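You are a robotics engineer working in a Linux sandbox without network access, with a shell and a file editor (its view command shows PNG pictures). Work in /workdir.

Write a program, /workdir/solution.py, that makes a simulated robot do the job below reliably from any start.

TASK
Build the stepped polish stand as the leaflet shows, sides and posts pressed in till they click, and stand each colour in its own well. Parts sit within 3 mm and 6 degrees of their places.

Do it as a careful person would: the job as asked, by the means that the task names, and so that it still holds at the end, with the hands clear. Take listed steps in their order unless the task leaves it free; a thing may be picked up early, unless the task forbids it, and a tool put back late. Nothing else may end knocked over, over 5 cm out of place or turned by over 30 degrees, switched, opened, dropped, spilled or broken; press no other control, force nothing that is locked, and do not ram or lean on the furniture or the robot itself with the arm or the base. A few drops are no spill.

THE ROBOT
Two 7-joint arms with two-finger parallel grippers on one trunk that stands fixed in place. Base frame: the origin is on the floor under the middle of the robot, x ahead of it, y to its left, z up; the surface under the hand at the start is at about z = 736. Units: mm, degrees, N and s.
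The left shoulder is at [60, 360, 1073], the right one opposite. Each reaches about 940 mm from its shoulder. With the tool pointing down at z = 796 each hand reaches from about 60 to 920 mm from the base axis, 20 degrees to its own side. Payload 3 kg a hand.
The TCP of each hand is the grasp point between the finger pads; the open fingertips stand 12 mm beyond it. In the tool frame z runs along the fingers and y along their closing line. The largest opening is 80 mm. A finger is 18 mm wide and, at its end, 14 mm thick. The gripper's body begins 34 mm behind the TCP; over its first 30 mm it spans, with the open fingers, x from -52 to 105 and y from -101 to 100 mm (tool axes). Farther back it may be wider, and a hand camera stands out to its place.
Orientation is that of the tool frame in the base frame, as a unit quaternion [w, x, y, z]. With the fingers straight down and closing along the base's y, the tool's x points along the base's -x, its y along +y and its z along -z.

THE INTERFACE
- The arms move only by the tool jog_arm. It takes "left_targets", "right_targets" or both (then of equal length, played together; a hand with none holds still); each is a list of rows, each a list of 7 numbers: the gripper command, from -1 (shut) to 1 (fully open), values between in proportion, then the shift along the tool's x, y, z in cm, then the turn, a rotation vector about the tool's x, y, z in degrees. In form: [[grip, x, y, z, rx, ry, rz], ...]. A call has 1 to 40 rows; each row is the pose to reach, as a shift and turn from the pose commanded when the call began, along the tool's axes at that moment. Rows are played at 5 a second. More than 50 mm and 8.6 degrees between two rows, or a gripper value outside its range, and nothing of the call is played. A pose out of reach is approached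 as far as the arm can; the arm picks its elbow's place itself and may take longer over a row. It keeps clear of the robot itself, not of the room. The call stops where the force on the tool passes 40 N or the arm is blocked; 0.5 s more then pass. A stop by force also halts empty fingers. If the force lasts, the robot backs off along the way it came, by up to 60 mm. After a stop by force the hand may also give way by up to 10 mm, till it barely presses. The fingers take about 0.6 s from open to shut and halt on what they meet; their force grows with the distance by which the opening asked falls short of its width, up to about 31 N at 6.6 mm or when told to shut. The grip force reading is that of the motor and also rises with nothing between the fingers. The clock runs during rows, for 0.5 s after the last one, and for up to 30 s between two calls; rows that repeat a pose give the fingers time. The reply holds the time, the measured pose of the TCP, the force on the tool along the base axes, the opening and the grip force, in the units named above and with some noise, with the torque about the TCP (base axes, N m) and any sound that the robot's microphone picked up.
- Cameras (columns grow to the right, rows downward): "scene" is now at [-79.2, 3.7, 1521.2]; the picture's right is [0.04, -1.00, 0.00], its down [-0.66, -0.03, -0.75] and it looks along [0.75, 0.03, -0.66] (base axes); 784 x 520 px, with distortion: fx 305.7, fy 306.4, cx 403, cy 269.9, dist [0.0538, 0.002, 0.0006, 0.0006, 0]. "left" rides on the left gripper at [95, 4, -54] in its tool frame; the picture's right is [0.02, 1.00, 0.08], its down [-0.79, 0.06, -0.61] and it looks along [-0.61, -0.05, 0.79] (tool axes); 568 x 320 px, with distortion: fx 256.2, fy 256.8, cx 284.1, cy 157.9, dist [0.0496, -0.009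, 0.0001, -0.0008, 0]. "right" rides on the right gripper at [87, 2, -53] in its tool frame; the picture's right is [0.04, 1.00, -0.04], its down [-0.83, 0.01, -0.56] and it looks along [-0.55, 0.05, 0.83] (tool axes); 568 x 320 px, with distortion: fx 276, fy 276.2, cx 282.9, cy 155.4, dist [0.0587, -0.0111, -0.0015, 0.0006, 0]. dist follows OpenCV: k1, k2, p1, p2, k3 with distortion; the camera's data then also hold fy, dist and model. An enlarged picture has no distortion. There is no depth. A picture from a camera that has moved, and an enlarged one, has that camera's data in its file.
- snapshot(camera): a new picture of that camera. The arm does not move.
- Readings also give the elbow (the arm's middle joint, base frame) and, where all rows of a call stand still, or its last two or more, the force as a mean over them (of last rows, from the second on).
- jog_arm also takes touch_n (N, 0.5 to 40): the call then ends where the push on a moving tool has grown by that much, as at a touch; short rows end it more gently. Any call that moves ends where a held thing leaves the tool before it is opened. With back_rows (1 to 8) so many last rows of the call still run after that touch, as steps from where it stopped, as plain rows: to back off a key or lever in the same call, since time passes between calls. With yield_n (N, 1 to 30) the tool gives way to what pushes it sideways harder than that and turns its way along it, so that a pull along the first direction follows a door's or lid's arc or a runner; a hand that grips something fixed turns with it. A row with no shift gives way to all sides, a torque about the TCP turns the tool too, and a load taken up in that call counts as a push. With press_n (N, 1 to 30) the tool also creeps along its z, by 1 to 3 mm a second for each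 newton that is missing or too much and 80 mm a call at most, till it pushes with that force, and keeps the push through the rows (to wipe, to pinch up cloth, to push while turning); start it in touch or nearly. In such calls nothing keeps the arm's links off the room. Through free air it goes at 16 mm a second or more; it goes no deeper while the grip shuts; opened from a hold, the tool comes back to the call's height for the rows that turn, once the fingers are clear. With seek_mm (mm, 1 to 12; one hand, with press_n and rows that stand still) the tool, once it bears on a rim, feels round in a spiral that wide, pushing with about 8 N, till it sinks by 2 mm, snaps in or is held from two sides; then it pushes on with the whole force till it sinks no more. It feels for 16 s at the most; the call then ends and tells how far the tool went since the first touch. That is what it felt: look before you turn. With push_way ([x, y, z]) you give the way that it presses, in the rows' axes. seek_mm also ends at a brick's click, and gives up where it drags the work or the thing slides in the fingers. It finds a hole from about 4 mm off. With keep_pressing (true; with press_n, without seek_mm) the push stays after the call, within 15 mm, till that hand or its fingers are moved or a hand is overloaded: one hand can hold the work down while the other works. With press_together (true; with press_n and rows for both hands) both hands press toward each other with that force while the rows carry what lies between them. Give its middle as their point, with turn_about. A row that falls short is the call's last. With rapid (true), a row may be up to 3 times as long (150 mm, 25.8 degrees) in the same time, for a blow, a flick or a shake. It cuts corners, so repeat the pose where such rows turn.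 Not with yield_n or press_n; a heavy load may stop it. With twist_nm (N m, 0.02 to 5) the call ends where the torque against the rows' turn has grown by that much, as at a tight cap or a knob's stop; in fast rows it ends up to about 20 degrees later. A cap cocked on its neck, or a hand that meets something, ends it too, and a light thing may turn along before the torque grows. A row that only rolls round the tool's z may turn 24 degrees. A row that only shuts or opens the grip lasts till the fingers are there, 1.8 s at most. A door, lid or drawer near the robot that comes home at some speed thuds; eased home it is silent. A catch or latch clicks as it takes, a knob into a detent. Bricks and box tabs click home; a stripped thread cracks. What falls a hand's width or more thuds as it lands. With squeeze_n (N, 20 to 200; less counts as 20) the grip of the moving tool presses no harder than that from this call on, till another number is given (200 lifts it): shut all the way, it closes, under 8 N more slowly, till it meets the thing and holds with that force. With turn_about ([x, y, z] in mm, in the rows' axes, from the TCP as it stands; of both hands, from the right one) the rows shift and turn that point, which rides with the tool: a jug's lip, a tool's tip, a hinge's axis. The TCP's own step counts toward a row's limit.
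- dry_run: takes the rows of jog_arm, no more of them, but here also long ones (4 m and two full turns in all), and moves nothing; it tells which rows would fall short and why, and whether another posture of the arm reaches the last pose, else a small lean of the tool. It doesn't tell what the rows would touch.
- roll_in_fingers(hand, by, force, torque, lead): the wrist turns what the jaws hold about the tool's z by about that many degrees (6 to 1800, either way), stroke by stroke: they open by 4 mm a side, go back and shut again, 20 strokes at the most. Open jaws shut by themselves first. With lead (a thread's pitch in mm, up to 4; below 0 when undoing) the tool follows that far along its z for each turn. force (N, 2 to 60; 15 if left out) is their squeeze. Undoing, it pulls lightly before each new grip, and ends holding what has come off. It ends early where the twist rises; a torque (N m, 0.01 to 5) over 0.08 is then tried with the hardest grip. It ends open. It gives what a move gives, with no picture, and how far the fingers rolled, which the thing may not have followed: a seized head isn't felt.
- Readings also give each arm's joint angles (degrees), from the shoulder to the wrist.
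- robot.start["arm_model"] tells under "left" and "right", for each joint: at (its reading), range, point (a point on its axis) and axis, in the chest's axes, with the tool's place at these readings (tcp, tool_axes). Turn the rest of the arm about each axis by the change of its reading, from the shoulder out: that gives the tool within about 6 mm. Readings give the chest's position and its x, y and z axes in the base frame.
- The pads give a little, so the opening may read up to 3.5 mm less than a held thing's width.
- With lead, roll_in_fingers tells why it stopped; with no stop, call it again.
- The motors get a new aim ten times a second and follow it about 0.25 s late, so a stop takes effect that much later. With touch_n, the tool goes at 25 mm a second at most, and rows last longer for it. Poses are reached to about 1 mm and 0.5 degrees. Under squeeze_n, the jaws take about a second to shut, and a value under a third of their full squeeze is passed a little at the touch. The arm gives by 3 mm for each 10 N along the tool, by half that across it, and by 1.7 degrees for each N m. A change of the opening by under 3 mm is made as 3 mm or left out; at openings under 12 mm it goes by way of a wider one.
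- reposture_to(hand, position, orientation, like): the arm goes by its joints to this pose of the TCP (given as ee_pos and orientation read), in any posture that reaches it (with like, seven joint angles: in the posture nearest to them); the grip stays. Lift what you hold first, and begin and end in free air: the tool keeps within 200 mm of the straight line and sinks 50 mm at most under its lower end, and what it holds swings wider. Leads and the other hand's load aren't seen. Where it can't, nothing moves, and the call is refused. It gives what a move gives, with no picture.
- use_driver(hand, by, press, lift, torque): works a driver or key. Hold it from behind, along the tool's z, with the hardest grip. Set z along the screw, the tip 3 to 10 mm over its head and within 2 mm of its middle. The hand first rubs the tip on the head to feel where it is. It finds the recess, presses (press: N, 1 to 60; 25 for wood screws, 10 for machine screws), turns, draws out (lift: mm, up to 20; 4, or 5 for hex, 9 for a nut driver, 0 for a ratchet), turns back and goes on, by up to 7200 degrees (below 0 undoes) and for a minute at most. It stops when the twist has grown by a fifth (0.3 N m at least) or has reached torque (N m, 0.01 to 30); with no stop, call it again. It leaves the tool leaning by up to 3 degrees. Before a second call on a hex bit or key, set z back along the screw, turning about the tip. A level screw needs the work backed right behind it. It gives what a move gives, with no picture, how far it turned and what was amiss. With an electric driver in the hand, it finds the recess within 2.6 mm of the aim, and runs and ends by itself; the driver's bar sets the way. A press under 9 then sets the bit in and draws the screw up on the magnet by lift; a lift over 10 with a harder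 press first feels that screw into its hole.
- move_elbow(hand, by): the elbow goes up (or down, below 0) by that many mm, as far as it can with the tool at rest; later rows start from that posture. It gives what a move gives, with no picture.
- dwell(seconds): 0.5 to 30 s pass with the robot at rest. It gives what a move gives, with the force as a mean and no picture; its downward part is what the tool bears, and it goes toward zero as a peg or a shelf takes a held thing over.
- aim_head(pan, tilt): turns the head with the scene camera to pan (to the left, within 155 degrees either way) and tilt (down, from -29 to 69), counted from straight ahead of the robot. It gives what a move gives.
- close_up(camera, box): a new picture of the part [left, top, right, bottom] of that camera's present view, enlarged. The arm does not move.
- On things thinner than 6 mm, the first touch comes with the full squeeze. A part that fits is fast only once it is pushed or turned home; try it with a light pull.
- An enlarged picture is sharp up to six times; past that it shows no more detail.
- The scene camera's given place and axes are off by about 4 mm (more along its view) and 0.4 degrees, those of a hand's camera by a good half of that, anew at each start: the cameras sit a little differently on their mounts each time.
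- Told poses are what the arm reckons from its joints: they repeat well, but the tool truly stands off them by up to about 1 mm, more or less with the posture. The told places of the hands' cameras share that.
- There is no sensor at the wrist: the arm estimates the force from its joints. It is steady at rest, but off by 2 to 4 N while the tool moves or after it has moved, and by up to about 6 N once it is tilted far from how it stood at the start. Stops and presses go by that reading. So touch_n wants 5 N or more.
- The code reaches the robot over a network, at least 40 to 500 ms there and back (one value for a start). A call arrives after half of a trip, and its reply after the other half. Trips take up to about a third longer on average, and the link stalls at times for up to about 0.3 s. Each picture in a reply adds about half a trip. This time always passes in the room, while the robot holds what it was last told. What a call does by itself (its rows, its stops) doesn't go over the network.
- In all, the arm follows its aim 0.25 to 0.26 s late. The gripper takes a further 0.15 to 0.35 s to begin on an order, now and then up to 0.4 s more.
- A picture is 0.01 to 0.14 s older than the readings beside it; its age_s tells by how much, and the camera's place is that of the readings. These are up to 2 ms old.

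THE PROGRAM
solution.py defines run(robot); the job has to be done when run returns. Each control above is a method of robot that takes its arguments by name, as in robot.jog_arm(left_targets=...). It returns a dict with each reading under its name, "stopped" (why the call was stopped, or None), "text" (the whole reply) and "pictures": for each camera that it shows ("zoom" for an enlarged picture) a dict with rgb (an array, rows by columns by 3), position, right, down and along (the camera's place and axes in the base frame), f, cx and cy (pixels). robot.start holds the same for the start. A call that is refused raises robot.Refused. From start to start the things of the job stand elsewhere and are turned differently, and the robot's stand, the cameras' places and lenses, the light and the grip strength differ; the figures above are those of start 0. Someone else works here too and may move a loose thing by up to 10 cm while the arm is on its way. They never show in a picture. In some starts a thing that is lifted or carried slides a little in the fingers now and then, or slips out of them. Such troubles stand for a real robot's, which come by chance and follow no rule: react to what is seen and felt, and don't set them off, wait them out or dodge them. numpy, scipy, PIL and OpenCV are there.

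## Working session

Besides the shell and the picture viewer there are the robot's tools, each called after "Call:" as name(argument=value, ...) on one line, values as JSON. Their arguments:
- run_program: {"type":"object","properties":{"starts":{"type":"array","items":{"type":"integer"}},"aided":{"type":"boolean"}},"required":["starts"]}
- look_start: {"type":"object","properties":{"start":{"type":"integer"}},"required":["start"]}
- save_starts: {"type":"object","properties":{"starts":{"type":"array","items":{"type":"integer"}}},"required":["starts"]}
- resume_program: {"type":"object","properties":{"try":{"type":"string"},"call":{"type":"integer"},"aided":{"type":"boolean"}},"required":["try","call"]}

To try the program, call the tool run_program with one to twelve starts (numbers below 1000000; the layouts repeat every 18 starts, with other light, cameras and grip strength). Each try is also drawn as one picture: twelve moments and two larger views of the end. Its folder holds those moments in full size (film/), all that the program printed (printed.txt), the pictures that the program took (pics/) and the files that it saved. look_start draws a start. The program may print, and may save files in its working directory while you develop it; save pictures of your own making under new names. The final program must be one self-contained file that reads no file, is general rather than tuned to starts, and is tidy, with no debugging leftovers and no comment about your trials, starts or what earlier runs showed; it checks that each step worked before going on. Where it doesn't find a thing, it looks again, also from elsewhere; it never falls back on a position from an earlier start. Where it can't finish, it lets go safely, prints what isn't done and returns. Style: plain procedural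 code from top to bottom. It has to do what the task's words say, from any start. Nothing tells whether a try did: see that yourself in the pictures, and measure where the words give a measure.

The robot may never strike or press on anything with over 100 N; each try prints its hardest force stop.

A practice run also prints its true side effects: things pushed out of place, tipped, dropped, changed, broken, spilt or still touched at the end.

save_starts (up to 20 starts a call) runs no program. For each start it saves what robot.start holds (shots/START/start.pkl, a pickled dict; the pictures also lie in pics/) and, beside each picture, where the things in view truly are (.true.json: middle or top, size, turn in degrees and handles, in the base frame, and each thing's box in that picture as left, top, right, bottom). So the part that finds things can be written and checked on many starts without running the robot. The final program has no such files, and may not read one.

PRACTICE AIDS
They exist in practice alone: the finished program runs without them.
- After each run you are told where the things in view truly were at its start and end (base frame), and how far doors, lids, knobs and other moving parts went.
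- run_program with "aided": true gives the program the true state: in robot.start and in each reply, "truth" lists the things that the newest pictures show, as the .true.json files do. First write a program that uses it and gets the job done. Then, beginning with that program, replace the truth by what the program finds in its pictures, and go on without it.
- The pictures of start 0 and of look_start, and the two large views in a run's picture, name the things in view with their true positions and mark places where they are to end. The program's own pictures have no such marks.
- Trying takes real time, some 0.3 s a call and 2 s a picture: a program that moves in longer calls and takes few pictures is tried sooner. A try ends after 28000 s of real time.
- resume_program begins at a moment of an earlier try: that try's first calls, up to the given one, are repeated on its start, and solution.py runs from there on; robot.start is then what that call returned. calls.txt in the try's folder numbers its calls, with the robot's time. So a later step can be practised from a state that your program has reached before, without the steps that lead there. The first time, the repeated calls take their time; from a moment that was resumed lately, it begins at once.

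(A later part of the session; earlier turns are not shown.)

```bash
cd /workdir/dev; cat src/c_motion.py
```

```text
# ---------------------------------------------------------------- the arms: reach and room

SHOULDER = {'left': np.array([60.0, 360, 1073]), 'right': np.array([60.0, -360, 1073])}
OWN_SIDE = {'left': 1, 'right': -1}
OTHER = {'left': 'right', 'right': 'left'}
DOWN = turn(Y, 180)
AMPLE = 25  # more room than this is not looked for
SAG = 24  # room kept under a carried part, should it slide in the fingers


class Setback(Exception):
    """A step did not go as planned; it may be tried again."""


def wrist_of(hand, T):
    """Where the last link ends, and where the wrist is when it points at the shoulder."""
    link = T[:3, 3] - 207 * T[:3, 2]
    inward = SHOULDER[hand] - link
    return link, link + 88 * unit(inward - (inward @ T[:3, 2]) * T[:3, 2])


def spare_reach(hand, T):
    return 719 - np.linalg.norm(wrist_of(hand, T)[1] - SHOULDER[hand])


def drawn_in(hand, T, by=0.0):
    """The pose, brought nearer to the shoulder by so much, and further if out of reach."""
    inward = (SHOULDER[hand] - T[:3, 3]) * (1, 1, 0)
    T = shift(np.clip(np.linalg.norm(inward) - 430, 0, by) * unit(inward)) @ T
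    return shift(1.1 * max(0, 3 - spare_reach(hand, T)) * unit(inward)) @ T


def attitude(hand, T):
    """The tool's lean from upright, as a rotation vector, and its roll against the arm."""
    lean = unit(np.array([T[1, 2], -T[0, 2], 0])) * np.degrees(np.arccos(np.clip(-T[2, 2], -1, 1)))
    yaw = bearing(-(turn(-lean) @ T)[:3, 0])
    middle = -45 * OWN_SIDE[hand]  # of the last joint's range
    return lean, wrapped(yaw - bearing(T[:3, 3] - SHOULDER[hand]) - middle)


def from_attitude(hand, position, lean, roll):
    yaw = roll + bearing(position - SHOULDER[hand]) - 45 * OWN_SIDE[hand]
    return shift(position) @ turn(lean) @ turn(Z, yaw) @ DOWN


def wrist_joints(hand, T):
    """The wrist's downward bend, and the last joint's turn from its middle, with the elbow up."""
    reach = wrist_of(hand, T)[1] - SHOULDER[hand]
    length, level = np.linalg.norm(reach), unit(np.cross(Z, reach))
    droop = np.degrees(np.arccos(min(1, (length ** 2 + 393 ** 2 - 327 ** 2) / (786 * length)))) + 12
    bend = np.degrees(np.arcsin(apply(turn(level, droop + 90), reach) @ T[:3, 2] / length))
    forearm = apply(turn(level, droop * min(1, 1.2 - max(0, reach @ T[:3, 2] / length))), reach)
    return bend, wrapped(bearing(-forearm @ T[:3, :3]) + 45 * OWN_SIDE[hand])


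def strain(hand, T):
    """How near the arm is to the ends of its range at that pose; inf if beyond them."""
    spare = spare_reach(hand, T)
    if spare < 3:
        return np.inf
    bend, roll = wrist_joints(hand, T)
    if bend < -14 or abs(roll) > 158:
        return np.inf
    return 3 * np.exp(-spare / 20) + (max(0, abs(roll) - 110) / 30) ** 2 + (max(0, 18 - bend) / 18) ** 2


def obstacles(*left_out):
    """Points on all known parts but those given."""
    clouds = [points_of(part.kind, part.T) for part in job.parts if part not in left_out]
    return np.vstack([np.zeros((1, 3))] + clouds)


def headroom(boxes, T):
    """How high the lowest corner of boxes at that pose is over the table."""
    return T[2, 3] + (boxes * T[2, :3]).min(1).sum(1).min() - job.floor


def room_for(boxes, T, cloud):
    """The distance from boxes at that pose to the cloud's points and to the table."""
    local = (cloud - T[:3, 3]) @ T[:3, :3]
    near = ((local > boxes[:, 0].min(0) - AMPLE) & (local < boxes[:, 1].max(0) + AMPLE)).all(1)
    return min(AMPLE, gap_to(boxes, local[near]), headroom(boxes, T))


def clearance(hand, T, opening, cloud, load=None):
    """The room round the hand, the wrist and the load, which is a kind and its pose in the tool."""
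    boxes = hand_boxes(hand, opening)
    boxes[BODY] += [[-3], [3]]
    link, wrist = wrist_of(hand, T)
    sideways, forearm = np.cross(T[:3, 2], unit(wrist - link)), unit(SHOULDER[hand] - wrist)
    balls = np.array([link, link - 50 * T[:3, 2]] + [wrist + a * sideways + b * forearm
                                                     for a in (-65, 0, 65) for b in (0, 90)])
    squares = (cloud * cloud).sum(1) - 2 * balls @ cloud.T + (balls * balls).sum(1)[:, None]
    room = min(room_for(boxes, T, cloud), headroom(boxes[BODY], T) - 6,
               min(np.sqrt(abs(squares.min())), balls[:, 2].min() - job.floor) - 62)
    return min(room, room_for(boxes_of(load[0]), T @ load[1], cloud)) if load else room


def between(A, B, distance, angle):
    """Poses on the straight way from A to B, at most so far apart; A itself is left out."""
    step = step_between(A, B)
    length, bend = apart(A, B)
    count = int(np.ceil(max(length / distance, bend / angle, 0.1)))
    return [A @ from_step(step * k / count) for k in range(1, count + 1)]


def swing(hand, A, B):
    """Poses from A to B that roll the way that the last joint allows."""
    (lean0, roll0), (lean1, roll1) = attitude(hand, A), attitude(hand, B)
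    shares = np.linspace(0, 1, int(abs(roll1 - roll0) / 45) + 3)[1:]
    return [from_attitude(hand, A[:3, 3] + k * (B[:3, 3] - A[:3, 3]), lean0 + k * (lean1 - lean0),
                          roll0 + k * (roll1 - roll0)) for k in shares]


def route(hand, A, B, opening, cloud, load=None):
    """A clear way from A to B, up, in, across, out and down, as a list of legs; or None."""
    ends = [(T[:3, 3], clearance(hand, T, opening, cloud, load) - 1.5) for T in (A, B)]
    low, high = sorted((A[2, 3], B[2, 3]))
    options = itertools.product((0, 35, 70, high - low, 110, 150, 200, 260), *[(0, 70, 160)] * 2)
    best_rise = max(70, high - low) if load else 0
    options = sorted(options, key=lambda o: 2 * abs(o[0] - best_rise) + o[1] + o[2])
    demands = [(22, SAG), (14, SAG), (7, SAG)] + [(7, 0)] * bool(load)
    for (wanted, sag), (rise, back_a, back_b) in itertools.product(demands, options):
        a, b = (shift(0, 0, max(0, low + rise - T[2, 3])) @ T for T in (A, B))
        inner_a, inner_b = drawn_in(hand, a, back_a), drawn_in(hand, b, back_b)
        legs = [[drawn_in(hand, a)], [inner_a], swing(hand, inner_a, inner_b),
                [drawn_in(hand, b)], [B]]
        corners = [A] + [T for leg in legs for T in leg]
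        poses = (T for P, Q in zip(corners, corners[1:]) for T in between(P, Q, 12, 5))
        if all(clearance(hand, T, opening, cloud, load)
               >= min(wanted, *(room + 0.06 * max(0, np.linalg.norm(T[:3, 3] - at) - 60)
                                for at, room in ends))
               and not (load and room_for(boxes_of(load[0]), shift(-sag * Z) @ T @ load[1], cloud) < 0)
               and spare_reach(hand, T) > 2 for T in poses):
            return [leg for before, leg in zip([[A]] + legs, legs)
                    if len(leg) > 1 or apart(before[-1], leg[0])[0] > 0.01]
    return None


# ---------------------------------------------------------------- the arms: moving

def rows_for(hand, poses, opening):
    """The rows that lead through the poses; their turns go on counting past a half turn."""
    rows, before = [], np.zeros(6)
    for T in poses:
        step = step_between(job.aim[hand], T)
        if np.linalg.norm(step[3:] - before[3:]) > 180:
            step[3:] -= 360 * unit(step[3:])
        rows.append([min(opening / 40 - 1, 1), *(step[:3] / 10).tolist(), *step[3:].tolist()])
        before = step
    return rows


def in_reach(hand, poses):
    try:
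        reply = job.robot.dry_run(**{hand + '_targets': rows_for(hand, poses, job.opening[hand])})
    except job.robot.Refused:
        return False
    return 'fall short' not in reply['text']


def feel_grip():
    """Make sure that a held part is still between the fingers, and bring its pose up to date."""
    held = job.held
    if held and abs(finger_gap(held.hand) - held.width) > 3:
        note('LOST', finger_gap(held.hand), held.width)
        job.held = None
        job.parts.remove(held.part)
        raise Setback('the %s is not in the fingers' % held.part.kind)
    if held:
        held.part.T = tool_pose(held.hand) @ inverse(held.T)


def play(hand, poses, opening=None, **options):
    """Run the hand through poses that lie a row apart."""
    if opening is not None:
        job.opening[hand] = float(opening)
    for first in range(0, len(poses), 40):
        batch = poses[first:first + 40]
        rows = rows_for(hand, batch, job.opening[hand])
        job.reply = job.robot.jog_arm(**{hand + '_targets': rows}, **options)
        for l in job.reply['text'].split('\n'):
            if 'heard' in l and 'snap' not in l: note('HEARD', l)
        job.clicked |= 'snap' in job.reply['text']
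        cut_short = job.reply['stopped'] or 'out of reach' in job.reply['text']
        job.aim[hand] = tool_pose(hand) if cut_short else batch[-1]
        feel_grip()
        if cut_short:
            raise Setback(job.reply['stopped'] or 'the %s arm fell short' % hand)


def move(hand, goal, pace=12, opening=None, **options):
    """Go straight to a pose, by so many mm a row."""
    return play(hand, between(job.aim[hand], goal, pace, min(pace * 2, 8)), opening, **options)


def set_fingers(hand, opening):
    play(hand, [job.aim[hand]], opening)


def follow(hand, legs, opening=None):
    poses = [job.aim[hand]]
    for leg in legs:
        for T in leg:
            poses += between(poses[-1], T, 32, 8)
        poses.append(poses[-1])  # a pause, so that the corner is not cut
    play(hand, poses[1:], opening)
    distance, angle = apart(job.aim[hand], tool_pose(hand))
    if distance > 2 or angle > 1:
        job.aim[hand] = tool_pose(hand)
    if distance > 6 or angle > 3:
        raise Setback('the %s hand did not arrive' % hand)


def travel(hand, goal, opening=None):
    """Take the hand, with what it holds, to a pose in free air."""
    held = job.held if job.held and job.held.hand == hand else None
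    width = finger_gap(hand) if opening is None else opening
    legs = route(hand, job.aim[hand], goal, width, obstacles(held and held.part),
                 held and (held.part.kind, inverse(held.T)))
    if legs is None:
        raise Setback('there is no clear way for the %s hand' % hand)
    follow(hand, legs, opening)


def winding(hand):
    """How far the arm is twisted about itself."""
    return max(map(abs, job.reply[hand + '_joint angles'][0:5:2]))


def park(hand):
    """Take the hand out of the other one's way and the head camera's view, and unwind the arm."""
    goal = shift(SHOULDER[hand]) @ turn(Z, job.pan + 10 * OWN_SIDE[hand]) @ shift(490, 0, -10) @ DOWN
    if apart(job.aim[hand], goal)[0] < 8 and winding(hand) < 100:
        return
    raised = drawn_in(hand, shift((goal - job.aim[hand])[2, 3] * Z) @ job.aim[hand], 100)
    wound_up = winding(hand) > 100
    try:
        travel(hand, raised if wound_up else goal)
    except Setback:  # a twisted arm may fall a little short
        if winding(hand) < 100 or job.reply['stopped'] or job.aim[hand][2, 3] < goal[2, 3] - 70:
            raise
    if wound_up or winding(hand) > 55:
        x, y, z, w = Rotation.from_matrix(goal[:3, :3]).as_quat().tolist()
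        job.reply = job.robot.reposture_to(hand=hand, position=goal[:3, 3].tolist(),
                                           orientation=[w, x, y, z], like=[0, 0, 0, 130, 0, 55, 0])
        note('REPOSTURE', wound_up)
        job.aim[hand] = tool_pose(hand)


def park_both():
    for hand in sorted(HANDS, key=lambda hand: job.aim[hand][2, 3]):
        park(hand)


def viewpoint(hand, point, roll, height):
    """A pose, that high over a point, from which the hand's camera looks at it."""
    outward = unit((point - SHOULDER[hand]) * (1, 1, 0))
    T = from_attitude(hand, point + height * Z, 18 * np.cross(outward, Z), roll)
    camera = T @ job.mount[hand]
    aimed_at = camera[:3, 3] + camera[:3, 2] * (point[2] - camera[2, 3]) / camera[2, 2]
    return drawn_in(hand, drawn_in(hand, shift(point - aimed_at) @ T), 15)
```

```bash
cd /workdir/dev; cat src/f_work.py
```

```text
# ---------------------------------------------------------------- moving a part

PROBES = 20
PROBE_SPACING = {'side': (0.35, 0.4), 'post': (0.8, 0.35), 'sign': (0, 0.9), 'ledge': (0.9, 0.7),
                 'bottle': (1, 0.7)}  # along the finger pads, and along their closing line


def steer(hand, goal, point, **options):
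    """Go slowly to a pose, and correct by the readings until a point that rides along is there."""
    move(hand, goal, 5, **options)
    for _ in range(3):
        off = point - apply(tool_pose(hand) @ inverse(goal), point)
        note('steer', off)
        if max(abs(off) * (1, 1, 0.4)) < 0.3:
            break
        move(hand, shift(np.maximum(0.75 * off, (-9, -9, -1))) @ job.aim[hand], **options)


def lower(hand, by, pace):
    """Lower the hand's aim by so much; gives how far the hand stays behind."""
    height = tool_pose(hand)[2, 3]
    move(hand, shift(-by * Z) @ job.aim[hand], pace)
    note('lower', by, 'lag', tool_pose(hand)[2, 3] - height + by, job.reply[hand + '_force'], [l for l in job.reply['text'].split('\n') if 'heard' in l])
    return tool_pose(hand)[2, 3] - height + by


def grip(part, grasp, goal):
    """Go the last way to a grasp, and close the fingers on the part."""
    hand = grasp.hand
    steer(hand, goal, goal[:3, 3], touch_n=9)
    if grasp.pinch and not job.held:  # feel for what the part lies on
        lower(hand, -0.3 - lower(hand, 5, 1), 3)
    set_fingers(hand, 0)
    slack = step_between(goal, tool_pose(hand)) * (1, 0, 1, 0, 1, 0)  # the jaws centre the rest
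    note('gap', finger_gap(hand), grasp.width, 'slack', slack, job.reply[hand + '_force'])
    if abs(finger_gap(hand) - grasp.width) > 3:
        raise Setback('the fingers did not close on the ' + part.kind)
    hold = grasp.T @ from_step(slack)
    job.held = Record(**dict(vars(grasp), part=part, T=hold, gripped=hold))


def take_hold(plan):
    part, hand = plan.part, plan.grasp.hand
    expected, hold = part.T, plan.take.spin @ plan.grasp.T
    job.tried.append(expected @ hold)
    travel(hand, plan.way_in @ expected @ hold, plan.take.opening)
    view = snapshot(hand)
    for other in loose():
        if other is not part and apart(other.T, expected)[0] < 170 and is_gone(other, [view]):
            raise Setback('a %s is no longer where it was' % other.kind)
    score = refit([part], [view], 0.3)
    note('pick look', score, step_between(expected, part.T))
    if score < 0.55 or apart(expected, part.T)[0] > 6:
        if not part.placed:
            job.parts.remove(part)
        raise Setback('the %s does not lie as expected' % part.kind)
    if (part.kind == 'post' or not upright(part)) and turn_aright(part, [view]):
        raise Setback('the %s lies the other way round' % part.kind)
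    job.way_back = hand, plan.way_in @ part.T @ hold, plan.take.opening
    move(hand, plan.way_in @ part.T @ hold)
    grip(part, plan.grasp, part.T @ hold)
    job.tried.pop()


def slip_guesses(views):
    """Likely poses for the held part if it has slid or turned between the fingers."""
    held, tool = job.held, tool_pose(job.held.hand)
    down = tool[2, :3] * (-1, 0, -1)
    slides = shifted(shift(10 * down), (16, 0, 16), 2)
    turns = np.array([turn(Y, angle) for angle in range(-90, 91, 2)])
    poses = (tool @ slides[:, None] @ turns @ inverse(held.gripped)).reshape(-1, 4, 4)
    for samples, keep in ((20, 1500), (60, 300)):
        poses = poses[np.argsort(-agreement(held.part.kind, poses, views, 2.5, samples))[:keep]]
    plain = [tool @ shift(by * down) @ turn(Y, angle) @ inverse(held.gripped)
             for by in range(0, 28, 3) for angle in (-5, 0, 5)]
    return [held.part.T] + plain + distinct(poses, 4, 8)


def held_merit(views):
    """How credible the held part's pose is, by the pictures and by how far it has gone astray."""
    part, tool = job.held.part, tool_pose(job.held.hand)
    known, (x, y, z) = part.T, (part.T @ job.held.gripped - tool)[:3, 3]
    merit = -0.7 * (np.hypot(x, y) + max(z, 0)) - 0.3 * apart(known @ job.held.gripped, tool)[1]
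    for view, error in zip(views, (0.35, 1)):  # what each camera itself may be off by
        fit([part], [view], tool, [error] * 3 + [0.2] * 3, (0.5 + 2 * error, 0.5 + error, 0.8))
        hits, shown = edges_confirmed([part], [view], tool[:3, 1])
        part.T, merit = known, merit + hits - 0.5 * shown
    return merit


def look_in_hand():
    """See how the held part lies in the fingers, from the hand and from the head.

    Gives the hand's view, and the distance and the angle by which the part has slipped.
    """
    held, part, tool = job.held, job.held.part, tool_pose(job.held.hand)
    views = [snapshot(held.hand), close_up(job.wide, points_of(part.kind, part.T))]
    guesses, before = slip_guesses(views), held.T
    part.T = tool @ inverse(held.gripped)
    fit([part], views[:1], tool, (0.5, 0.3, 0.5, 0.15, 0.5, 0.15), (2, 1.2, 0.8, 0.8))
    results = [(held_merit(views) + 7, part.T)]
    note('in hand', *[x for v in views for h, s in [edges_confirmed([part], [v], tool[:3, 1])] for x in (h / (s + 0.1), s)])
    for part.T in guesses:
        fit([part], views, tool, (2, 0.3, 2, 0.15, 2, 0.15))
        results.append((held_merit(views), part.T))
    part.T = max(results, key=lambda result: result[0])[1]
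    note('   slip', np.array([results[0][0], max(r[0] for r in results[1:])]), step_between(tool, part.T @ held.gripped), 'foot', step_between(tool @ inverse(held.gripped), part.T)[:3])
    held.T = inverse(part.T) @ tool
    return (views[0], *apart(before, held.T))


def look_at_stand(view):
    """Bring the stand's pose up to date, as this hand sees it, and the calibration with it."""
    known = job.base.T
    score = refit(stand(), [view], 0.3)
    if score < 0.45:
        raise Setback('the stand is no longer where it was')
    moved = step_between(known, job.base.T)
    carry_along(stand(), known @ from_step(moved * (abs(moved) > (1.2, 1.2, 9, 9, 9, 0.35))))
    job.doubt[:6, :6] += np.diag(np.square([0.3, 0.3, 0, 0, 0, 0.06]) + moved ** 2 / 2)
    sight = Record(parts=stand(), view=view, shift=np.zeros(3), spread=[0.01, 0.01, 0.2])
    adjust(stand(), [sight])
    note('stand', score, moved[[0, 1, 2, 5]], step_between(job.mat, job.base.T)[[0, 1, 2, 5]], job.offset[view.camera], job.scale * 100)


def settle(by):
    """Lower the held part by about so much, until it rests on something."""
    hand, lag = job.held.hand, 0
    for _ in range(int(by / 3.5) + 8):
        lag = max(lag, 0) + lower(hand, 3.5, 1.8)
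        if lag > 1.8:
            lower(hand, 0.6 - lag, 3)
            return
    raise Setback('the %s finds nothing to rest on' % job.held.part.kind)


def goes_in(hand, tool, foot):
    """Try the held part in its place, from a pose that has its foot just over the rim.

    A side is tipped so that its front corner goes in first, well inside the groove. That corner
    is drawn to the groove's end before the side is levelled.
    """
    part, entry = job.held.part, tool
    if part.kind == 'side':
        corner = foot @ shift(-70.3 * job.scale, 0, 0)
        entry = corner @ shift(3, 0, 0) @ turn(Y, -2.5) @ inverse(corner) @ tool
        foot = corner
    steer(hand, entry, foot[:3, 3], touch_n=9)
    lag = lower(hand, 5.5, 1)
    if lag < 1.5 and part.kind == 'side':
        overdrawn = shift(-1.7 * foot[:3, 0])
        level = job.aim[hand] @ inverse(entry) @ tool
        move(hand, overdrawn @ shift(-3 * foot[:3, 0]) @ job.aim[hand], 1.5)
        note('slid', job.reply[hand + '_force'], step_between(foot, part.T))
        play(hand, between(job.aim[hand], overdrawn @ level, 1, 0.5) + [level])
        lag = tool_pose(hand)[2, 3] - tool[2, 3] + 5.5
        note('level', lag, job.reply[hand + '_force'], step_between(foot, part.T))
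    return lag < 1.5 and lag + lower(hand, 3.5, 1.5) < 2.5


def thread_in(target):
    """Feel the held part past the rim of its place with light touches, and take it to the seat."""
    hand, kind, seated = job.held.hand, job.held.part.kind, target @ job.held.T
    depth, axes = DEPTH[kind] * job.scale, np.c_[np.cross(seated[:3, 1], Z), seated[:3, 1]]
    move(hand, shift(max(depth + 6, (job.aim[hand] - seated)[2, 3] - 6) * Z) @ seated, 6, touch_n=9)
    for k in range(PROBES):
        spiral = turn(Z, 137.5 * k)[:2, 0] * PROBE_SPACING[kind] * k ** 0.5
        above = shift(axes @ spiral + (depth + 2) * Z)
        entered = goes_in(hand, above @ seated, above @ target)
        note('probe', k, step_between(target, job.held.part.T))
        if entered:
            note('IN', kind, k)
            settle(depth - 7)
            return
        lower(hand, (job.aim[hand] - seated)[2, 3] - depth - 14, 4)
    raise Setback('the %s does not go in' % kind)


def press_home():
    """Press harder by stages, giving way sideways, until the part clicks; then ease off."""
    hand = job.held.hand
    seated, at_rest = job.aim[hand], np.array(job.reply[hand + '_force'])
    for by in (5, 4, 3, 3, 3, 3, 2, 2, 2):
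        force = job.reply[hand + '_force'] - at_rest
        if job.clicked or force[2] > 31:
            break
        move(hand, shift(0.15 * force[0], 0.15 * force[1], -by) @ job.aim[hand], 2)
        note('press', job.reply[hand + '_force'] - at_rest, job.clicked)
    move(hand, seated, 4)
    if not job.clicked:
        raise Setback('the %s did not click' % job.held.part.kind)


def let_go(plan):
    hand = plan.grasp.hand
    job.held, job.way_back = None, (hand, plan.way_out @ job.aim[hand], plan.put.opening)
    back_off()


def put_in_seat(plan, view):
    """Take the held part into its seat. If it won't go, it is to be set down and gripped anew."""
    held, slot = job.held, plan.slot
    look_at_stand(view)
    if slot.on:
        fit([slot.on.part], [view], slot.on.part.T, (0.3, 0.3, 0, 0, 0, 0.2), (1.2, 0.8))
    job.clicked = held.seats = False
    try:
        thread_in(seat_of(slot) @ plan.put.spin)
        if slot.kind in CLICKS:
            press_home()
    except Setback as setback:
        note('MISFIT', setback)
        back_off()
        job.disturbed = True
        return
    held.part.T = seat_of(slot)
    let_go(plan)
    check_seat(held.part, slot, snapshot(held.hand))


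def place(plan):
    held, target = job.held, plan.target @ plan.put.spin
    travel(held.hand, hover_over(held.part.kind, plan.target, target @ held.T))
    view, _, angle = look_in_hand()
    if angle > (3 if plan.slot else 8):  # the planned way no longer suits the hold
        note('TURNED', angle)
        held.seats, job.disturbed = False, True
        return
    job.way_back = held.hand, job.aim[held.hand], plan.put.opening
    if plan.slot:
        put_in_seat(plan, view)
    else:
        height = max(6, (job.aim[held.hand] - target @ held.T)[2, 3] - 10)
        move(held.hand, shift(height * Z) @ target @ held.T, 6)
        settle(height)
        held.part.T = target
        let_go(plan)


def check_seat(part, slot, view):
    part.placed, slot.part, slot.filled_at = True, part, job.reply['time_s']
    look_at_stand(view)
    seated = is_seated(slot, view)
    part.T = seat_of(slot)
    if not seated:
        raise Setback('the %s does not look seated' % slot.name)


def hand_over(plan):
    part, giver, heir = plan.part, job.held, plan.heir
    travel(giver.hand, plan.target @ giver.T)
    if max(look_in_hand()[1:]) > 4:  # the planned way no longer suits the hold
        note('TURNED')
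        return
    ready, opening = part.T @ heir.T @ WITHDRAWN, heir.opening + 4
    travel(heir.hand, ready, opening)
    job.way_back = heir.hand, ready, opening
    move(heir.hand, part.T @ heir.T @ shift(0, 0, -50))
    views = [snapshot(hand) for hand in HANDS]
    before = part.T
    score = fit([part], views, part.T @ giver.T, (1, 1, 1, 1, 1, 1))
    note('meet look', score, step_between(before @ heir.T, part.T @ heir.T))
    if score < 0.45:
        raise Setback('the %s is not held as expected' % part.kind)
    giver.T = inverse(part.T) @ tool_pose(giver.hand)
    grip(part, heir, part.T @ heir.T)
    job.way_back = giver.hand, job.aim[giver.hand] @ WITHDRAWN, plan.put.opening
    back_off()
    park(giver.hand)


def back_off():
    """Draw a hand that is among the parts back into the clear."""
    if job.way_back:
        (hand, goal, opening), job.way_back = job.way_back, None
        if not job.held or job.held.hand != hand:
            set_fingers(hand, opening)
        move(hand, goal, 6)


def transfer(plan):
    g = plan.grasp
    note('PLAN', plan.slot.name if plan.slot else ('pass ' if plan.heir else 'stage ') + plan.part.kind, g.hand, 'cost', plan.cost, 'at', g.T[:3, 3], 'tilt', np.degrees(np.arcsin(np.clip(g.T[2, 0], -1, 1))), 'w', g.width, plan.heir and plan.heir.T[:3, 3])
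    if not job.held:
        take_hold(plan)
        move(plan.grasp.hand, shift(LIFT * Z) @ job.aim[plan.grasp.hand], 5)
        job.way_back = None
    if plan.heir:
        hand_over(plan)
    else:
        place(plan)


# ---------------------------------------------------------------- the job

PATIENCE = 20  # transfers and setbacks in a row that may fill no place


def raise_hands():
    back_off()
    for hand in HANDS:
        if job.grasps and job.aim[hand][2, 3] < job.floor + 240:
            travel(hand, drawn_in(hand, shift(0, 0, job.floor + 250 - job.aim[hand][2, 3]) @ job.aim[hand], 60))


def take_stock():
    """Survey the table, and slide the sign along in its forks until it is seen in the middle."""
    (slot,) = job.steps[2]
    for allowed in (1.2, 1.6, 2, 2.4):
        survey()
        off = step_between(slot.part.T, seat_of(slot))[1] if slot.part and not job.held else 0
        if abs(off) < allowed:
            return
        plan = choose(direct(slot.part, slot, obstacles(slot.part)))
        note('SLIDE', off, plan and plan.cost)
        if plan:
            take_hold(plan)
            goal = shift(off * job.base.T[:3, 1]) @ tool_pose(plan.grasp.hand)
            steer(plan.grasp.hand, goal, goal[:3, 3])
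            let_go(plan)
    raise Setback('the sign is not in the middle')


def have_patience():
    """Count one more attempt; False once too many have gone by without progress."""
    job.attempts.append(len(empty(job.slots)))
    return job.attempts.count(job.attempts[-1]) < PATIENCE


def build():
    """Take stock and go on from there, until a last look shows every part in its place."""
    raise_hands()
    if job.grasps is None:
        get_bearings()
        note('scale', job.scale * 100)
    take_stock()
    while empty(job.slots):
        if any(slot.on and slot.colour is None for slot in job.slots):
            look_at_leaflet()
        plan = next_transfer()
        if not have_patience():
            raise Setback('the work does not get on')
        transfer(plan)
        if plan.part.placed:
            job.tried = []
        job.disturbed |= (plan.grasp.pinch or plan.slot in job.steps[2] or not empty(job.slots)
                          or plan.part.kind == 'bottle' and plan.part.colour is None)
        if job.disturbed and not job.held:
            take_stock()
        elif winding(plan.grasp.hand) > 100 and not job.held:
            park(plan.grasp.hand)
    park_both()


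def give_up():
    """Set down what is held and take the hands away, as far as that can be done."""
    def set_down():
        plan = job.held and choose(set_downs(job.held.part))
        if plan:
            transfer(plan)

    for action in (raise_hands, set_down, raise_hands, park_both):
        try:
            action()
        except (Setback, job.robot.Refused) as setback:
            print('While letting go:', setback)


def run(robot):
    begin(robot)
    while have_patience():
        try:
            build()
            return
        except (Setback, robot.Refused) as setback:
            note('SETBACK', setback)
            print('Setback:', setback)
    give_up()
    for slot in empty(job.slots):
        print('Not done: the ' + slot.name)
```

```bash
cd /workdir/dev; cat src/e_plan.py
```

```text
# ---------------------------------------------------------------- planning a transfer

DEPTH = {'side': 12, 'post': 12, 'sign': 16.5, 'ledge': 12, 'bottle': 10}  # from rim to seat
GIVE = {'side': 2.5, 'post': 4, 'sign': 4}  # half the angle by which a part can turn in its holder
LIFT = 26  # takes a part out of its holder
WITHDRAWN = shift(0, 0, -120)  # takes a hand clear of the other one


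def grasp_choices(kind, tilt):
    """Where the fingers can close on a part, with the tool so much tilted about their line.

    Each is the TCP's place, the tool's yaw, the width held, the room that the open fingers
    need beside it, how poor a hold it is, and whether the part can be seated that way.
    """
    s, (sin, cos) = job.scale, (np.sin(np.radians(tilt)), np.cos(np.radians(tilt)))
    tips = 12 * cos + 9 * abs(sin)  # how far the fingers reach below the TCP
    if kind == 'side':
        return ([((0, 0, z * s), yaw, 9 * s, 8, cost, abs(tilt) <= 35)
                 for z, cost in ((41, 0), (47, 0.5), (52, 1)) for yaw in (0, 180)]
                + [((47 * s, y * np.sign(tilt * yaw), 79 * s), yaw, 47 * s, 6, 0.5 + y / 3, False)
                   for y in (0, 9)[:1 + (abs(tilt) >= 35)] for yaw in (90, -90)])
    if kind == 'post':
        return [((0, 0, z * s), yaw, 16 * s, 12, 0, abs(tilt) <= 40)
                for z in (158, 135) for yaw in (0, 90)]
    if kind == 'sign':
        spots = [(0, 36), (-99, 50), (99, 50)] + [(y, 46) for y in range(-90, 91, 30)]
        return [((0, y * s, z * s), yaw, 5 * s, 20, abs(y) / 50 + (z > 36) / 2,
                 abs(tilt) <= 40 and abs(y) <= 90) for y, z in spots for yaw in (90, 270)]
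    if kind == 'bottle':
        return [((0, 0, CAP_TOP * s - depth), 0, 17 * s, 6, cost + max(0, tilt) / 25, True)
                for depth, cost in ((13, 0), (6, 2.5))]
    across = [((0, y * s, tips + 1.5), 90, 44 * s, 8, abs(y) / 40, True)
              for y in (0, -30, 30, -60, 60, -102, 102)]
    web = 42 * s - 2 * np.sqrt((15.5 * s) ** 2 - 81)  # with a finger in each of two wells
    return across + [((8 * sin, 0, WELL_FLOOR * s + tips + 0.7), 0, web, 9, 1 + abs(tilt) / 15, True)
                     ] * (abs(tilt) <= 20)


def grasps_of(kind):
    """All the grasps that leave room between the part and the hand's body."""
    own, found = points_of(kind, np.eye(4)), []
    for hand, tilt in itertools.product(HANDS, range(-60, 61, 10 if kind == 'bottle' else 5)):
        for point, yaw, width, margin, cost, seats in grasp_choices(kind, tilt):
            T = shift(point) @ turn(Z, yaw) @ turn(Y, 180 + tilt)
            foot = inverse(T @ job.mount[hand])[:3, 3]
            seats = seats and (kind != 'post' or abs(foot[1] / foot[2]) < 0.48)
            if gap_to(hand_boxes(hand, width)[BODY], apply(inverse(T), own)) > 3:
                found.append(Record(hand=hand, T=T, width=width, opening=width + margin,
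                                    cost=cost + (tilt / 45) ** 2, seats=seats, pinch=False))
    return found


def pinch_sites(kind, T):
    """Where the fingers may close on a part at any pose: a point, the closing line, the width."""
    if kind == 'side':
        return ([((47, 0, 74), X, 47), ((-64, 0, 13), Z, 26), ((-17, 0, 28), Z, 56)]
                + [((x, 0, z), Y, 9) for x, z in ((-58, 14), (0, 14), (58, 14), (58, 74))])
    if kind == 'post':
        return [((0, 0, z), across, 16) for z in range(15, 160, 20) for across in (X, Y)]
    if kind == 'sign':
        return [((0, y, z), across, width) for y in range(-90, 91, 30)
                for z, across, width in ((27, Z, 54), (10, X, 5), (44, X, 5))]
    if kind == 'ledge':
        return [((x, y, 7), across, width) for y in (-102, -84, -42, 0, 42, 84, 102)
                for x, across, width in ((0, X, 44), (-10, Z, 14), (10, Z, 14))]
    level = unit(np.cross(Z, T[2, :3]) + 0.01 * X)
    return [((0, 0, 12), level, 28.5), ((0, 0, 25), level, 28.5), ((0, 0, 38), Z, CAP_TOP)]


def pinch_gives(kind, across):
    """Turns that the closing fingers may give a part, so that the hand can come at a slant."""
    rolls = (0, -16, 16) if kind in ('bottle', 'post') and not across[2] else [0]
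    swivels = (0, -25, 25) if kind == 'bottle' and not across[2] else [0]
    return [(roll, swivel) for roll in rolls for swivel in swivels]


def pinches(kind, T, slanting=False):
    """Grasps from above for a part at that pose; the fingertips stay over its underside."""
    own, up, found = points_of(kind, np.eye(4)), T[2, :3], []
    sites = [(np.array(point) * job.scale, across, width * job.scale, roll, swivel)
             for point, across, width in pinch_sites(kind, T) if abs(across @ up) < 0.7
             for roll, swivel in pinch_gives(kind, across)[:None if slanting else 1]]
    for (point, across, width, roll, swivel), facing in itertools.product(sites, (1, -1)):
        if width > 40 and width * abs(across @ up) < 19:  # the pads are long enough to stay level
            across = unit(across - (across @ up) * up)
        give = shift(point) @ turn(up, swivel) @ turn(Z, roll) @ shift(-point)
        across = give[:3, :3] @ across
        opening = min(80, width + 6 + 0.45 * abs(swivel) + 0.25 * abs(roll) * (kind == 'post'))
        down, upright_pose = unit((across @ up) * across - up), shift(point)
        upright_pose[:3, :3] = np.c_[facing * np.cross(across, down), facing * across, down]
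        underside = (own[abs((own - point) @ upright_pose[:3, 0]) < 10] @ up).min()
        for tilt in range(-50, 51, 10):
            pose = upright_pose @ turn(Y, tilt)
            tips = apply(pose, grid((-9, 9), (-opening / 2 - 14, opening / 2 + 14), [12]))
            lift = max(0, underside + 0.7 - (tips @ up).min()) / -(down @ up)
            pose = shift(2.5 * up - lift * down) @ pose  # the last of the way is gone by touch
            hold = ((tips - point) @ down).max() - lift  # how far the tips pass the closing line
            cost = ((tilt / 40) ** 2 + np.linalg.norm(point - own.mean(0)) / 70 + 2 * np.exp(-hold)
                    + abs(roll) / 10 + abs(swivel) / 10 + 2 * (width > 60))
            found += [Record(hand=hand, T=inverse(give) @ pose, give=give, width=width,
                             opening=opening, cost=cost, seats=False, pinch=True) for hand in HANDS
                      if hold > -1 and gap_to(hand_boxes(hand, opening), apply(inverse(pose), own)) > 1]
    return found


def view_barred(grasp, T, cloud):
    """Whether something stands between the hand's camera and the part that it holds at that pose."""
    eye = (T @ grasp.T @ job.mount[grasp.hand])[:3, 3] + 20 * Z
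    sight = T[:3, 3] + 40 * Z - eye
    shares = np.clip((cloud - eye) @ sight / (sight @ sight), 0, 0.75)
    return (((cloud - eye - shares[:, None] * sight) ** 2).sum(1) < 100).any()


def spins_of(kind, grasp, taking, stands):
    """Turns that leave a part as it is or that the closing fingers may give it, with their costs."""
    if grasp.pinch and (taking or not stands):
        return [(grasp.give if taking else np.eye(4), 0)]
    axis = Z if kind == 'post' else np.cross(grasp.T[:3, 1], Z)
    pivot = shift(grasp.T[:3, 3] * (grasp.width > 20))  # along its rails the foot slides freely
    gives = range(-2, 3) if taking and kind in GIVE else [0]
    return [(turn(Z, 360 * k / SYMMETRY[kind]) @ pivot @ turn(axis, give * GIVE.get(kind, 0))
             @ inverse(pivot), 1.2 * abs(give)) for k in range(SYMMETRY[kind]) for give in gives]


def holds_at(kind, T, cloud, grasps, taking=False):
    """For each of the grasps, the two easiest ways to hold a part at that pose."""
    table, ground = {}, points_of(kind, T)[:, 2].min() - job.floor - 0.5
    for grasp in grasps:
        ways, fingers = [], hand_boxes(grasp.hand, grasp.opening)[FINGERS]
        for spin, cost in spins_of(kind, grasp, taking, T[2, 2] > 0.99):
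            tool = T @ spin @ grasp.T
            cost += strain(grasp.hand, tool) if headroom(fingers, tool) > ground else np.inf
            room = cost < np.inf and clearance(grasp.hand, tool, grasp.opening, cloud)
            if room > 1:
                cost += grasp.cost / 2 + 5 / room + 2 * view_barred(grasp, T @ spin, cloud)
                cost += taking and sum(6 * np.exp(-abs((tool - tried) / (2, 2, 2, 40)).max())
                                       for tried in job.tried)
                ways.append(Record(cost=cost, spin=spin, opening=grasp.opening + np.clip(room - 3, 0, 3)))
        if ways:
            table[grasp] = sorted(ways, key=lambda way: way.cost)[:2]
    return table


def ways_to_take(part, cloud, anyhow=False):
    if job.held:
        return {job.held: [Record(cost=0)]}
    grasps = job.grasps[part.kind] + (pinches(part.kind, part.T, True) if anyhow else [])
    return holds_at(part.kind, part.T, cloud, grasps, True)


def ways_to_seat(slot, cloud, grasps):
    return holds_at(slot.kind, seat_of(slot), cloud, [grasp for grasp in grasps if grasp.seats])


def easiest(table, count=10):
    return sorted(table, key=lambda grasp: table[grasp][0].cost)[:count]


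def transfers(part, takes, target, puts, slot=None, heir=None, extra=0.0):
    """The transfers of a part whose grasp suits both ends; they may fill a slot or another hand."""
    return [Record(part=part, grasp=grasp, take=take, put=put, slot=slot, heir=heir, target=target,
                   cost=take.cost + put.cost + extra)
            for grasp in takes if grasp in puts for take in takes[grasp] for put in puts[grasp]]


def direct(part, slot, cloud):
    takes = ways_to_take(part, cloud)
    return transfers(part, takes, seat_of(slot), ways_to_seat(slot, cloud, takes), slot)


def resting_places(kind, cloud, rest=None):
    """Free, level places near the robot: on the base, or on the mat in front of the holders.

    The part stands upright there, unless another rest is given.
    """
    places, span = [], 360 // SYMMETRY[kind] if rest is None else 360
    for y, x, yaw in itertools.product((0, -45, 45, -90, 90, -160, 160, -240, 240),
                                       (-150, -130, -62, -20), range(0, span, 30)):
        T = shift(x * job.scale, y * job.scale, 0) @ turn(Z, yaw) @ (np.eye(4) if rest is None else rest)
        xs, ys, _ = points_of(kind, T).T / job.scale
        if max(-xs.min(), abs(ys).max()) < 88 and xs.max() < 60:
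            T = job.base.T @ shift(BASE_TOP * job.scale * Z) @ T
        elif -164 < xs.min() and xs.max() < 20:
            T = job.mat @ T
        else:
            continue
        if gap_to(boxes_of(kind), apply(inverse(T), cloud[cloud[:, 2] > points_of(kind, T)[:, 2].min() + 2])) > 7:
            places.append(T)
    return places


def detours(part, slot, later):
    """Transfers of a part to a place from which it can be seated among the later obstacles."""
    cloud, found = obstacles(part), []
    takes, seats = ways_to_take(part, cloud), ways_to_seat(slot, later, job.grasps[part.kind])
    for count in (10, 100) if takes and seats else ():
        for T in resting_places(part.kind, later):
            puts = holds_at(part.kind, T, cloud, easiest(takes, count))
            retakes = puts and holds_at(part.kind, T, later, easiest(seats, count))
            if retakes:
                onward = min(plan.cost for plan in transfers(part, retakes, None, seats))
                found += transfers(part, takes, T, puts, extra=onward)
        if len(found) > 20:
            break
    return found


def set_downs(part):
    """Transfers of a part to any place beside the base where it can stand."""
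    cloud = obstacles(part)
    takes = ways_to_take(part, cloud)
    return [plan for T in resting_places(part.kind, cloud) if not on_base(part.kind, T)
            for plan in transfers(part, takes, T, holds_at(part.kind, T, cloud, easiest(takes)))]


def lay_downs(part):
    """Transfers of a fallen part to a place where it lies flat, with more room round it."""
    kind, cloud, own = part.kind, obstacles(part), points_of(part.kind, np.eye(4))
    up = unit((part.T[2, :3] + 1e-6) * (np.ptp(own, axis=0) < 1.2 * np.ptp(own, axis=0).min()))
    rest = turn(unit(up + Z + 1e-6 * X), 180) @ shift(-own.mean(0))
    rest = shift(-apply(rest, own)[:, 2].min() * Z) @ rest
    places = [(min(130, gap_to(boxes_of(kind), apply(inverse(T), cloud))), T)
              for T in [part.T] + resting_places(kind, cloud, rest)]
    least, takes = 0 if job.held else places[0][0] + 15, ways_to_take(part, cloud, True)
    return [plan for room, T in sorted(places[1:], key=lambda place: -place[0])[:30] if room > least
            for plan in transfers(part, takes, T, holds_at(kind, T, cloud, easiest(takes)), extra=-room / 20)]


def clearings(part):
    """Transfers that take away one of the neighbours that bar the way to a part."""
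    neighbours = [other for other in loose() if other is not part and upright(other)]
    takes, groups = ways_to_take(part, obstacles(part, *neighbours), True), []
    for grasp in easiest(takes, 40):
        hand = grasp.hand, part.T @ takes[grasp][0].spin @ grasp.T, grasp.opening
        wanted = min(5, clearance(*hand, obstacles(*job.parts)))
        groups.append([other for other in neighbours
                       if clearance(*hand, points_of(other.kind, other.T)) < wanted])
    return [plan for other in min(filter(None, groups), key=len, default=[])
            for plan in set_downs(other)
            if gap_to(boxes_of(part.kind), points_of(other.kind, inverse(part.T) @ plan.target)) > 110]


def room_between(giver, taker, spin):
    """The least room between two hands at one part, while the one comes and the other goes."""
    T = inverse(spin @ taker.T) @ giver.T
    boxes, room = hand_boxes(taker.hand, taker.opening + 4), AMPLE
    for way in (0, 25, -25, 50, -50, 80, -80):
        if room > 5:
            moved = shift(0, 0, way) @ T if way > 0 else T @ shift(0, 0, way)
            room = min(room, gap_to(boxes, apply(moved, giver.points)))
    return room


def meetings(tools):
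    """Poses in mid-air for a part that both tools hold, each from above and from its own side."""
    left, right = (apply(tools[hand], -207 * Z) for hand in HANDS)
    middle, leftward = (tools['left'] + tools['right'])[:3, 3] / 2, unit(left - right)
    ahead, frame = np.cross(leftward, left - middle), shift(middle)
    if np.linalg.norm(left - right) < 270 or np.linalg.norm(ahead) < 60:
        return []
    frame[:3, :3] = np.c_[unit(ahead), leftward, np.cross(unit(ahead), leftward)]
    return [shift(on_mat(-140, 0, z)) @ turn(Z, job.pan + yaw) @ turn(Y, -lean) @ inverse(frame)
            for z in (170, 230) for yaw in (0, -30, 30) for lean in (0, 20)]


def hand_overs(part, slots=()):
    """Transfers of a part, however it lies, into a good hold of the other hand."""
    kind, cloud, pairs, found = part.kind, obstacles(part), [], []
    takes = ways_to_take(part, cloud, True)
    takers = {grasp: [Record(cost=5 + grasp.cost)] for grasp in job.grasps[kind] + pinches(kind, np.eye(4))
              if -0.3 < grasp.T[2, 0] < 0.7}
    for slot in slots:
        takers.update(ways_to_seat(slot, cloud, job.grasps[kind]))
    for giver in easiest(takes, 30):
        giver.points = np.vstack([skin(*box, 15) for box in hand_boxes(giver.hand, giver.opening + 4)])
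        others = [taker for taker in easiest(takers, None) if taker.hand != giver.hand]
        for taker, yaw in itertools.product(others[:120], range(0, 360, max(90, 360 // SYMMETRY[kind]))):
            room = room_between(giver, taker, turn(Z, yaw))
            if room > 5:
                heir = Record(**dict(vars(taker), T=turn(Z, yaw) @ taker.T))
                pairs.append((takers[taker][0].cost + 12 / room, giver, heir))
    for cost, giver, heir in sorted(pairs, key=lambda pair: pair[0] + takes[pair[1]][0].cost):
        for T in meetings({grasp.hand: grasp.T for grasp in (giver, heir)}) if len(found) < 300 else ():
            effort = sum(strain(grasp.hand, T @ grasp.T) for grasp in (giver, heir))
            if effort < 4 and all(clearance(grasp.hand, T @ grasp.T, grasp.opening, cloud,
                                            (kind, inverse(grasp.T))) > 20 for grasp in (giver, heir)):
                put = Record(cost=cost + effort, spin=np.eye(4), opening=giver.opening + 4)
                found += transfers(part, takes, T, {giver: [put]}, heir=heir)
    return found


def standoff(hand, T, opening, cloud, own):
    """The shift that takes the open hand from a grasp straight out into the clear; or None."""
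    both, back, best = np.vstack([cloud, own]), -T[:3, 2], (0.5, None)
    for way in (back, unit(back + Z), Z, unit(back * (1, 1, 0.4))):
        way = unit(way - (way @ T[:3, 1]) * T[:3, 1])
        for distance in (40, 55, 75):
            out = shift(distance * way) @ T
            if spare_reach(hand, out) > 3 and clearance(hand, out, opening, own) > 12:
                rooms = [clearance(hand, P, opening, both) for P in between(T, out, 5, 5)]
                merit = min(rooms) * (1 + min(rooms[-1], 12) / 12)
                if merit > 1.15 * best[0]:
                    best = merit, shift(distance * way)
                break
    return best[1]


def hover_over(kind, target, tool):
    """Where the tool holds a part, over its place and a little aside, while both are looked at."""
    inward = tool[:3, 1] * np.sign(tool[:3, 1] @ (job.base.T - target)[:3, 3])
    aside = {'side': 22 * inward, 'post': 22 * inward, 'sign': -12 * target[:3, 0],
             'ledge': -5 * target[:3, 0], 'bottle': 0}[kind]
    return shift((DEPTH[kind] + SAG + 2) * Z + aside) @ tool


def workable(plan):
    """Complete a transfer with its ways in and out; False if the hand can't go all the way."""
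    part, grasp, hand = plan.part, plan.grasp, plan.grasp.hand
    cloud, last = obstacles(part), plan.target @ plan.put.spin @ grasp.T
    hover = hover_over(part.kind, plan.target, last)
    first = lifted = job.aim[hand]
    if gap_to(boxes_of(part.kind), apply(inverse(plan.target), obstacles(part, *stand()))) < 0:
        return False
    if not job.held:
        first = part.T @ plan.take.spin @ grasp.T
        lifted = shift(LIFT * Z) @ first
    if any(spare_reach(hand, T) < 2 or clearance(hand, T, grasp.width, cloud) < 0.5
           for T in between(first, lifted, 9, 5) + between(last, hover, 8, 5)):
        return False
    plan.way_out = standoff(hand, last, plan.put.opening, cloud, points_of(part.kind, plan.target))
    come = [[]]
    if not job.held:
        plan.way_in = standoff(hand, first, plan.take.opening, cloud, points_of(part.kind, part.T))
        come = plan.way_in is not None and route(hand, job.aim[hand], plan.way_in @ first,
                                                 plan.take.opening, obstacles())
    if plan.way_out is None or not come:
        return False
    carry = route(hand, lifted, hover, grasp.width, cloud, (part.kind, inverse(grasp.T)))
    if not carry:
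        return False
    park(OTHER[hand])
    if plan.heir:
        other, met = OTHER[hand], plan.target @ plan.heir.T
        if not in_reach(other, swing(other, job.aim[other], met @ WITHDRAWN) + [met]):
            return False
    return in_reach(hand, sum(come, []) + [first, lifted] + sum(carry, []) + [last, plan.way_out @ last])


def choose(plans):
    plans = sorted(plans, key=lambda plan: plan.cost)
    return next((plan for plan in plans[:20] + plans[20:260:6] if workable(plan)), None)


def on_base(kind, T):
    return (abs(points_of(kind, inverse(job.base.T) @ T)[:, :2]) < boxes_of('base')[0, 1, :2]).all(1).any()


def rescues(part, slots):
    """Lists of transfers that bring a part within the fingers' usual reach again."""
    yield hand_overs(part, slots)
    if not upright(part):
        yield lay_downs(part)
    if not job.held:
        yield clearings(part)


def options(slots):
    """Lists of transfers that help to fill one of the places, the most direct first."""
    wanted = {slot: parts_for(slot) for slot in slots}
    urgent = [part for part in loose() if on_base(part.kind, part.T)
              or part.kind == slots[0].kind == 'bottle' and part.colour is None]
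    for part in [job.held.part] if job.held else urgent:
        own = [slot for slot in slots if part in wanted[slot]]
        for search, slot in itertools.product((direct, detours), own):
            yield search(part, slot, obstacles(part))
        yield set_downs(part)
        yield from rescues(part, own)
    if job.held:
        return
    sides, posts, (sign,) = job.steps[:3]
    for part in parts_for(sign) if len(stand()) == 1 else ():  # sides and posts may bar the way to it
        later = np.vstack([obstacles(part)] + [points_of(s.kind, seat_of(s)) for s in sides + posts])
        if not any(plan.cost < 6 for plan in direct(part, sign, later)):
            yield detours(part, sign, later)
    for search, slot in itertools.product((direct, detours), slots):
        yield [plan for part in wanted[slot] for plan in search(part, slot, obstacles(part))]
    for part in loose():
        own = [slot for slot in slots if part in wanted[slot]]
        if own:
            yield from rescues(part, own)


def next_transfer():
    """What to move next for the present step of the leaflet; the ledges go in from the bottom up."""
    slots = empty(next(filter(empty, job.steps)))
    for plans in options(slots[:1] if slots[0].kind == 'ledge' else slots):
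        plan = choose(plans)
        if plan:
            return plan
    raise Setback('no way was found to fetch the ' + slots[0].name)
```

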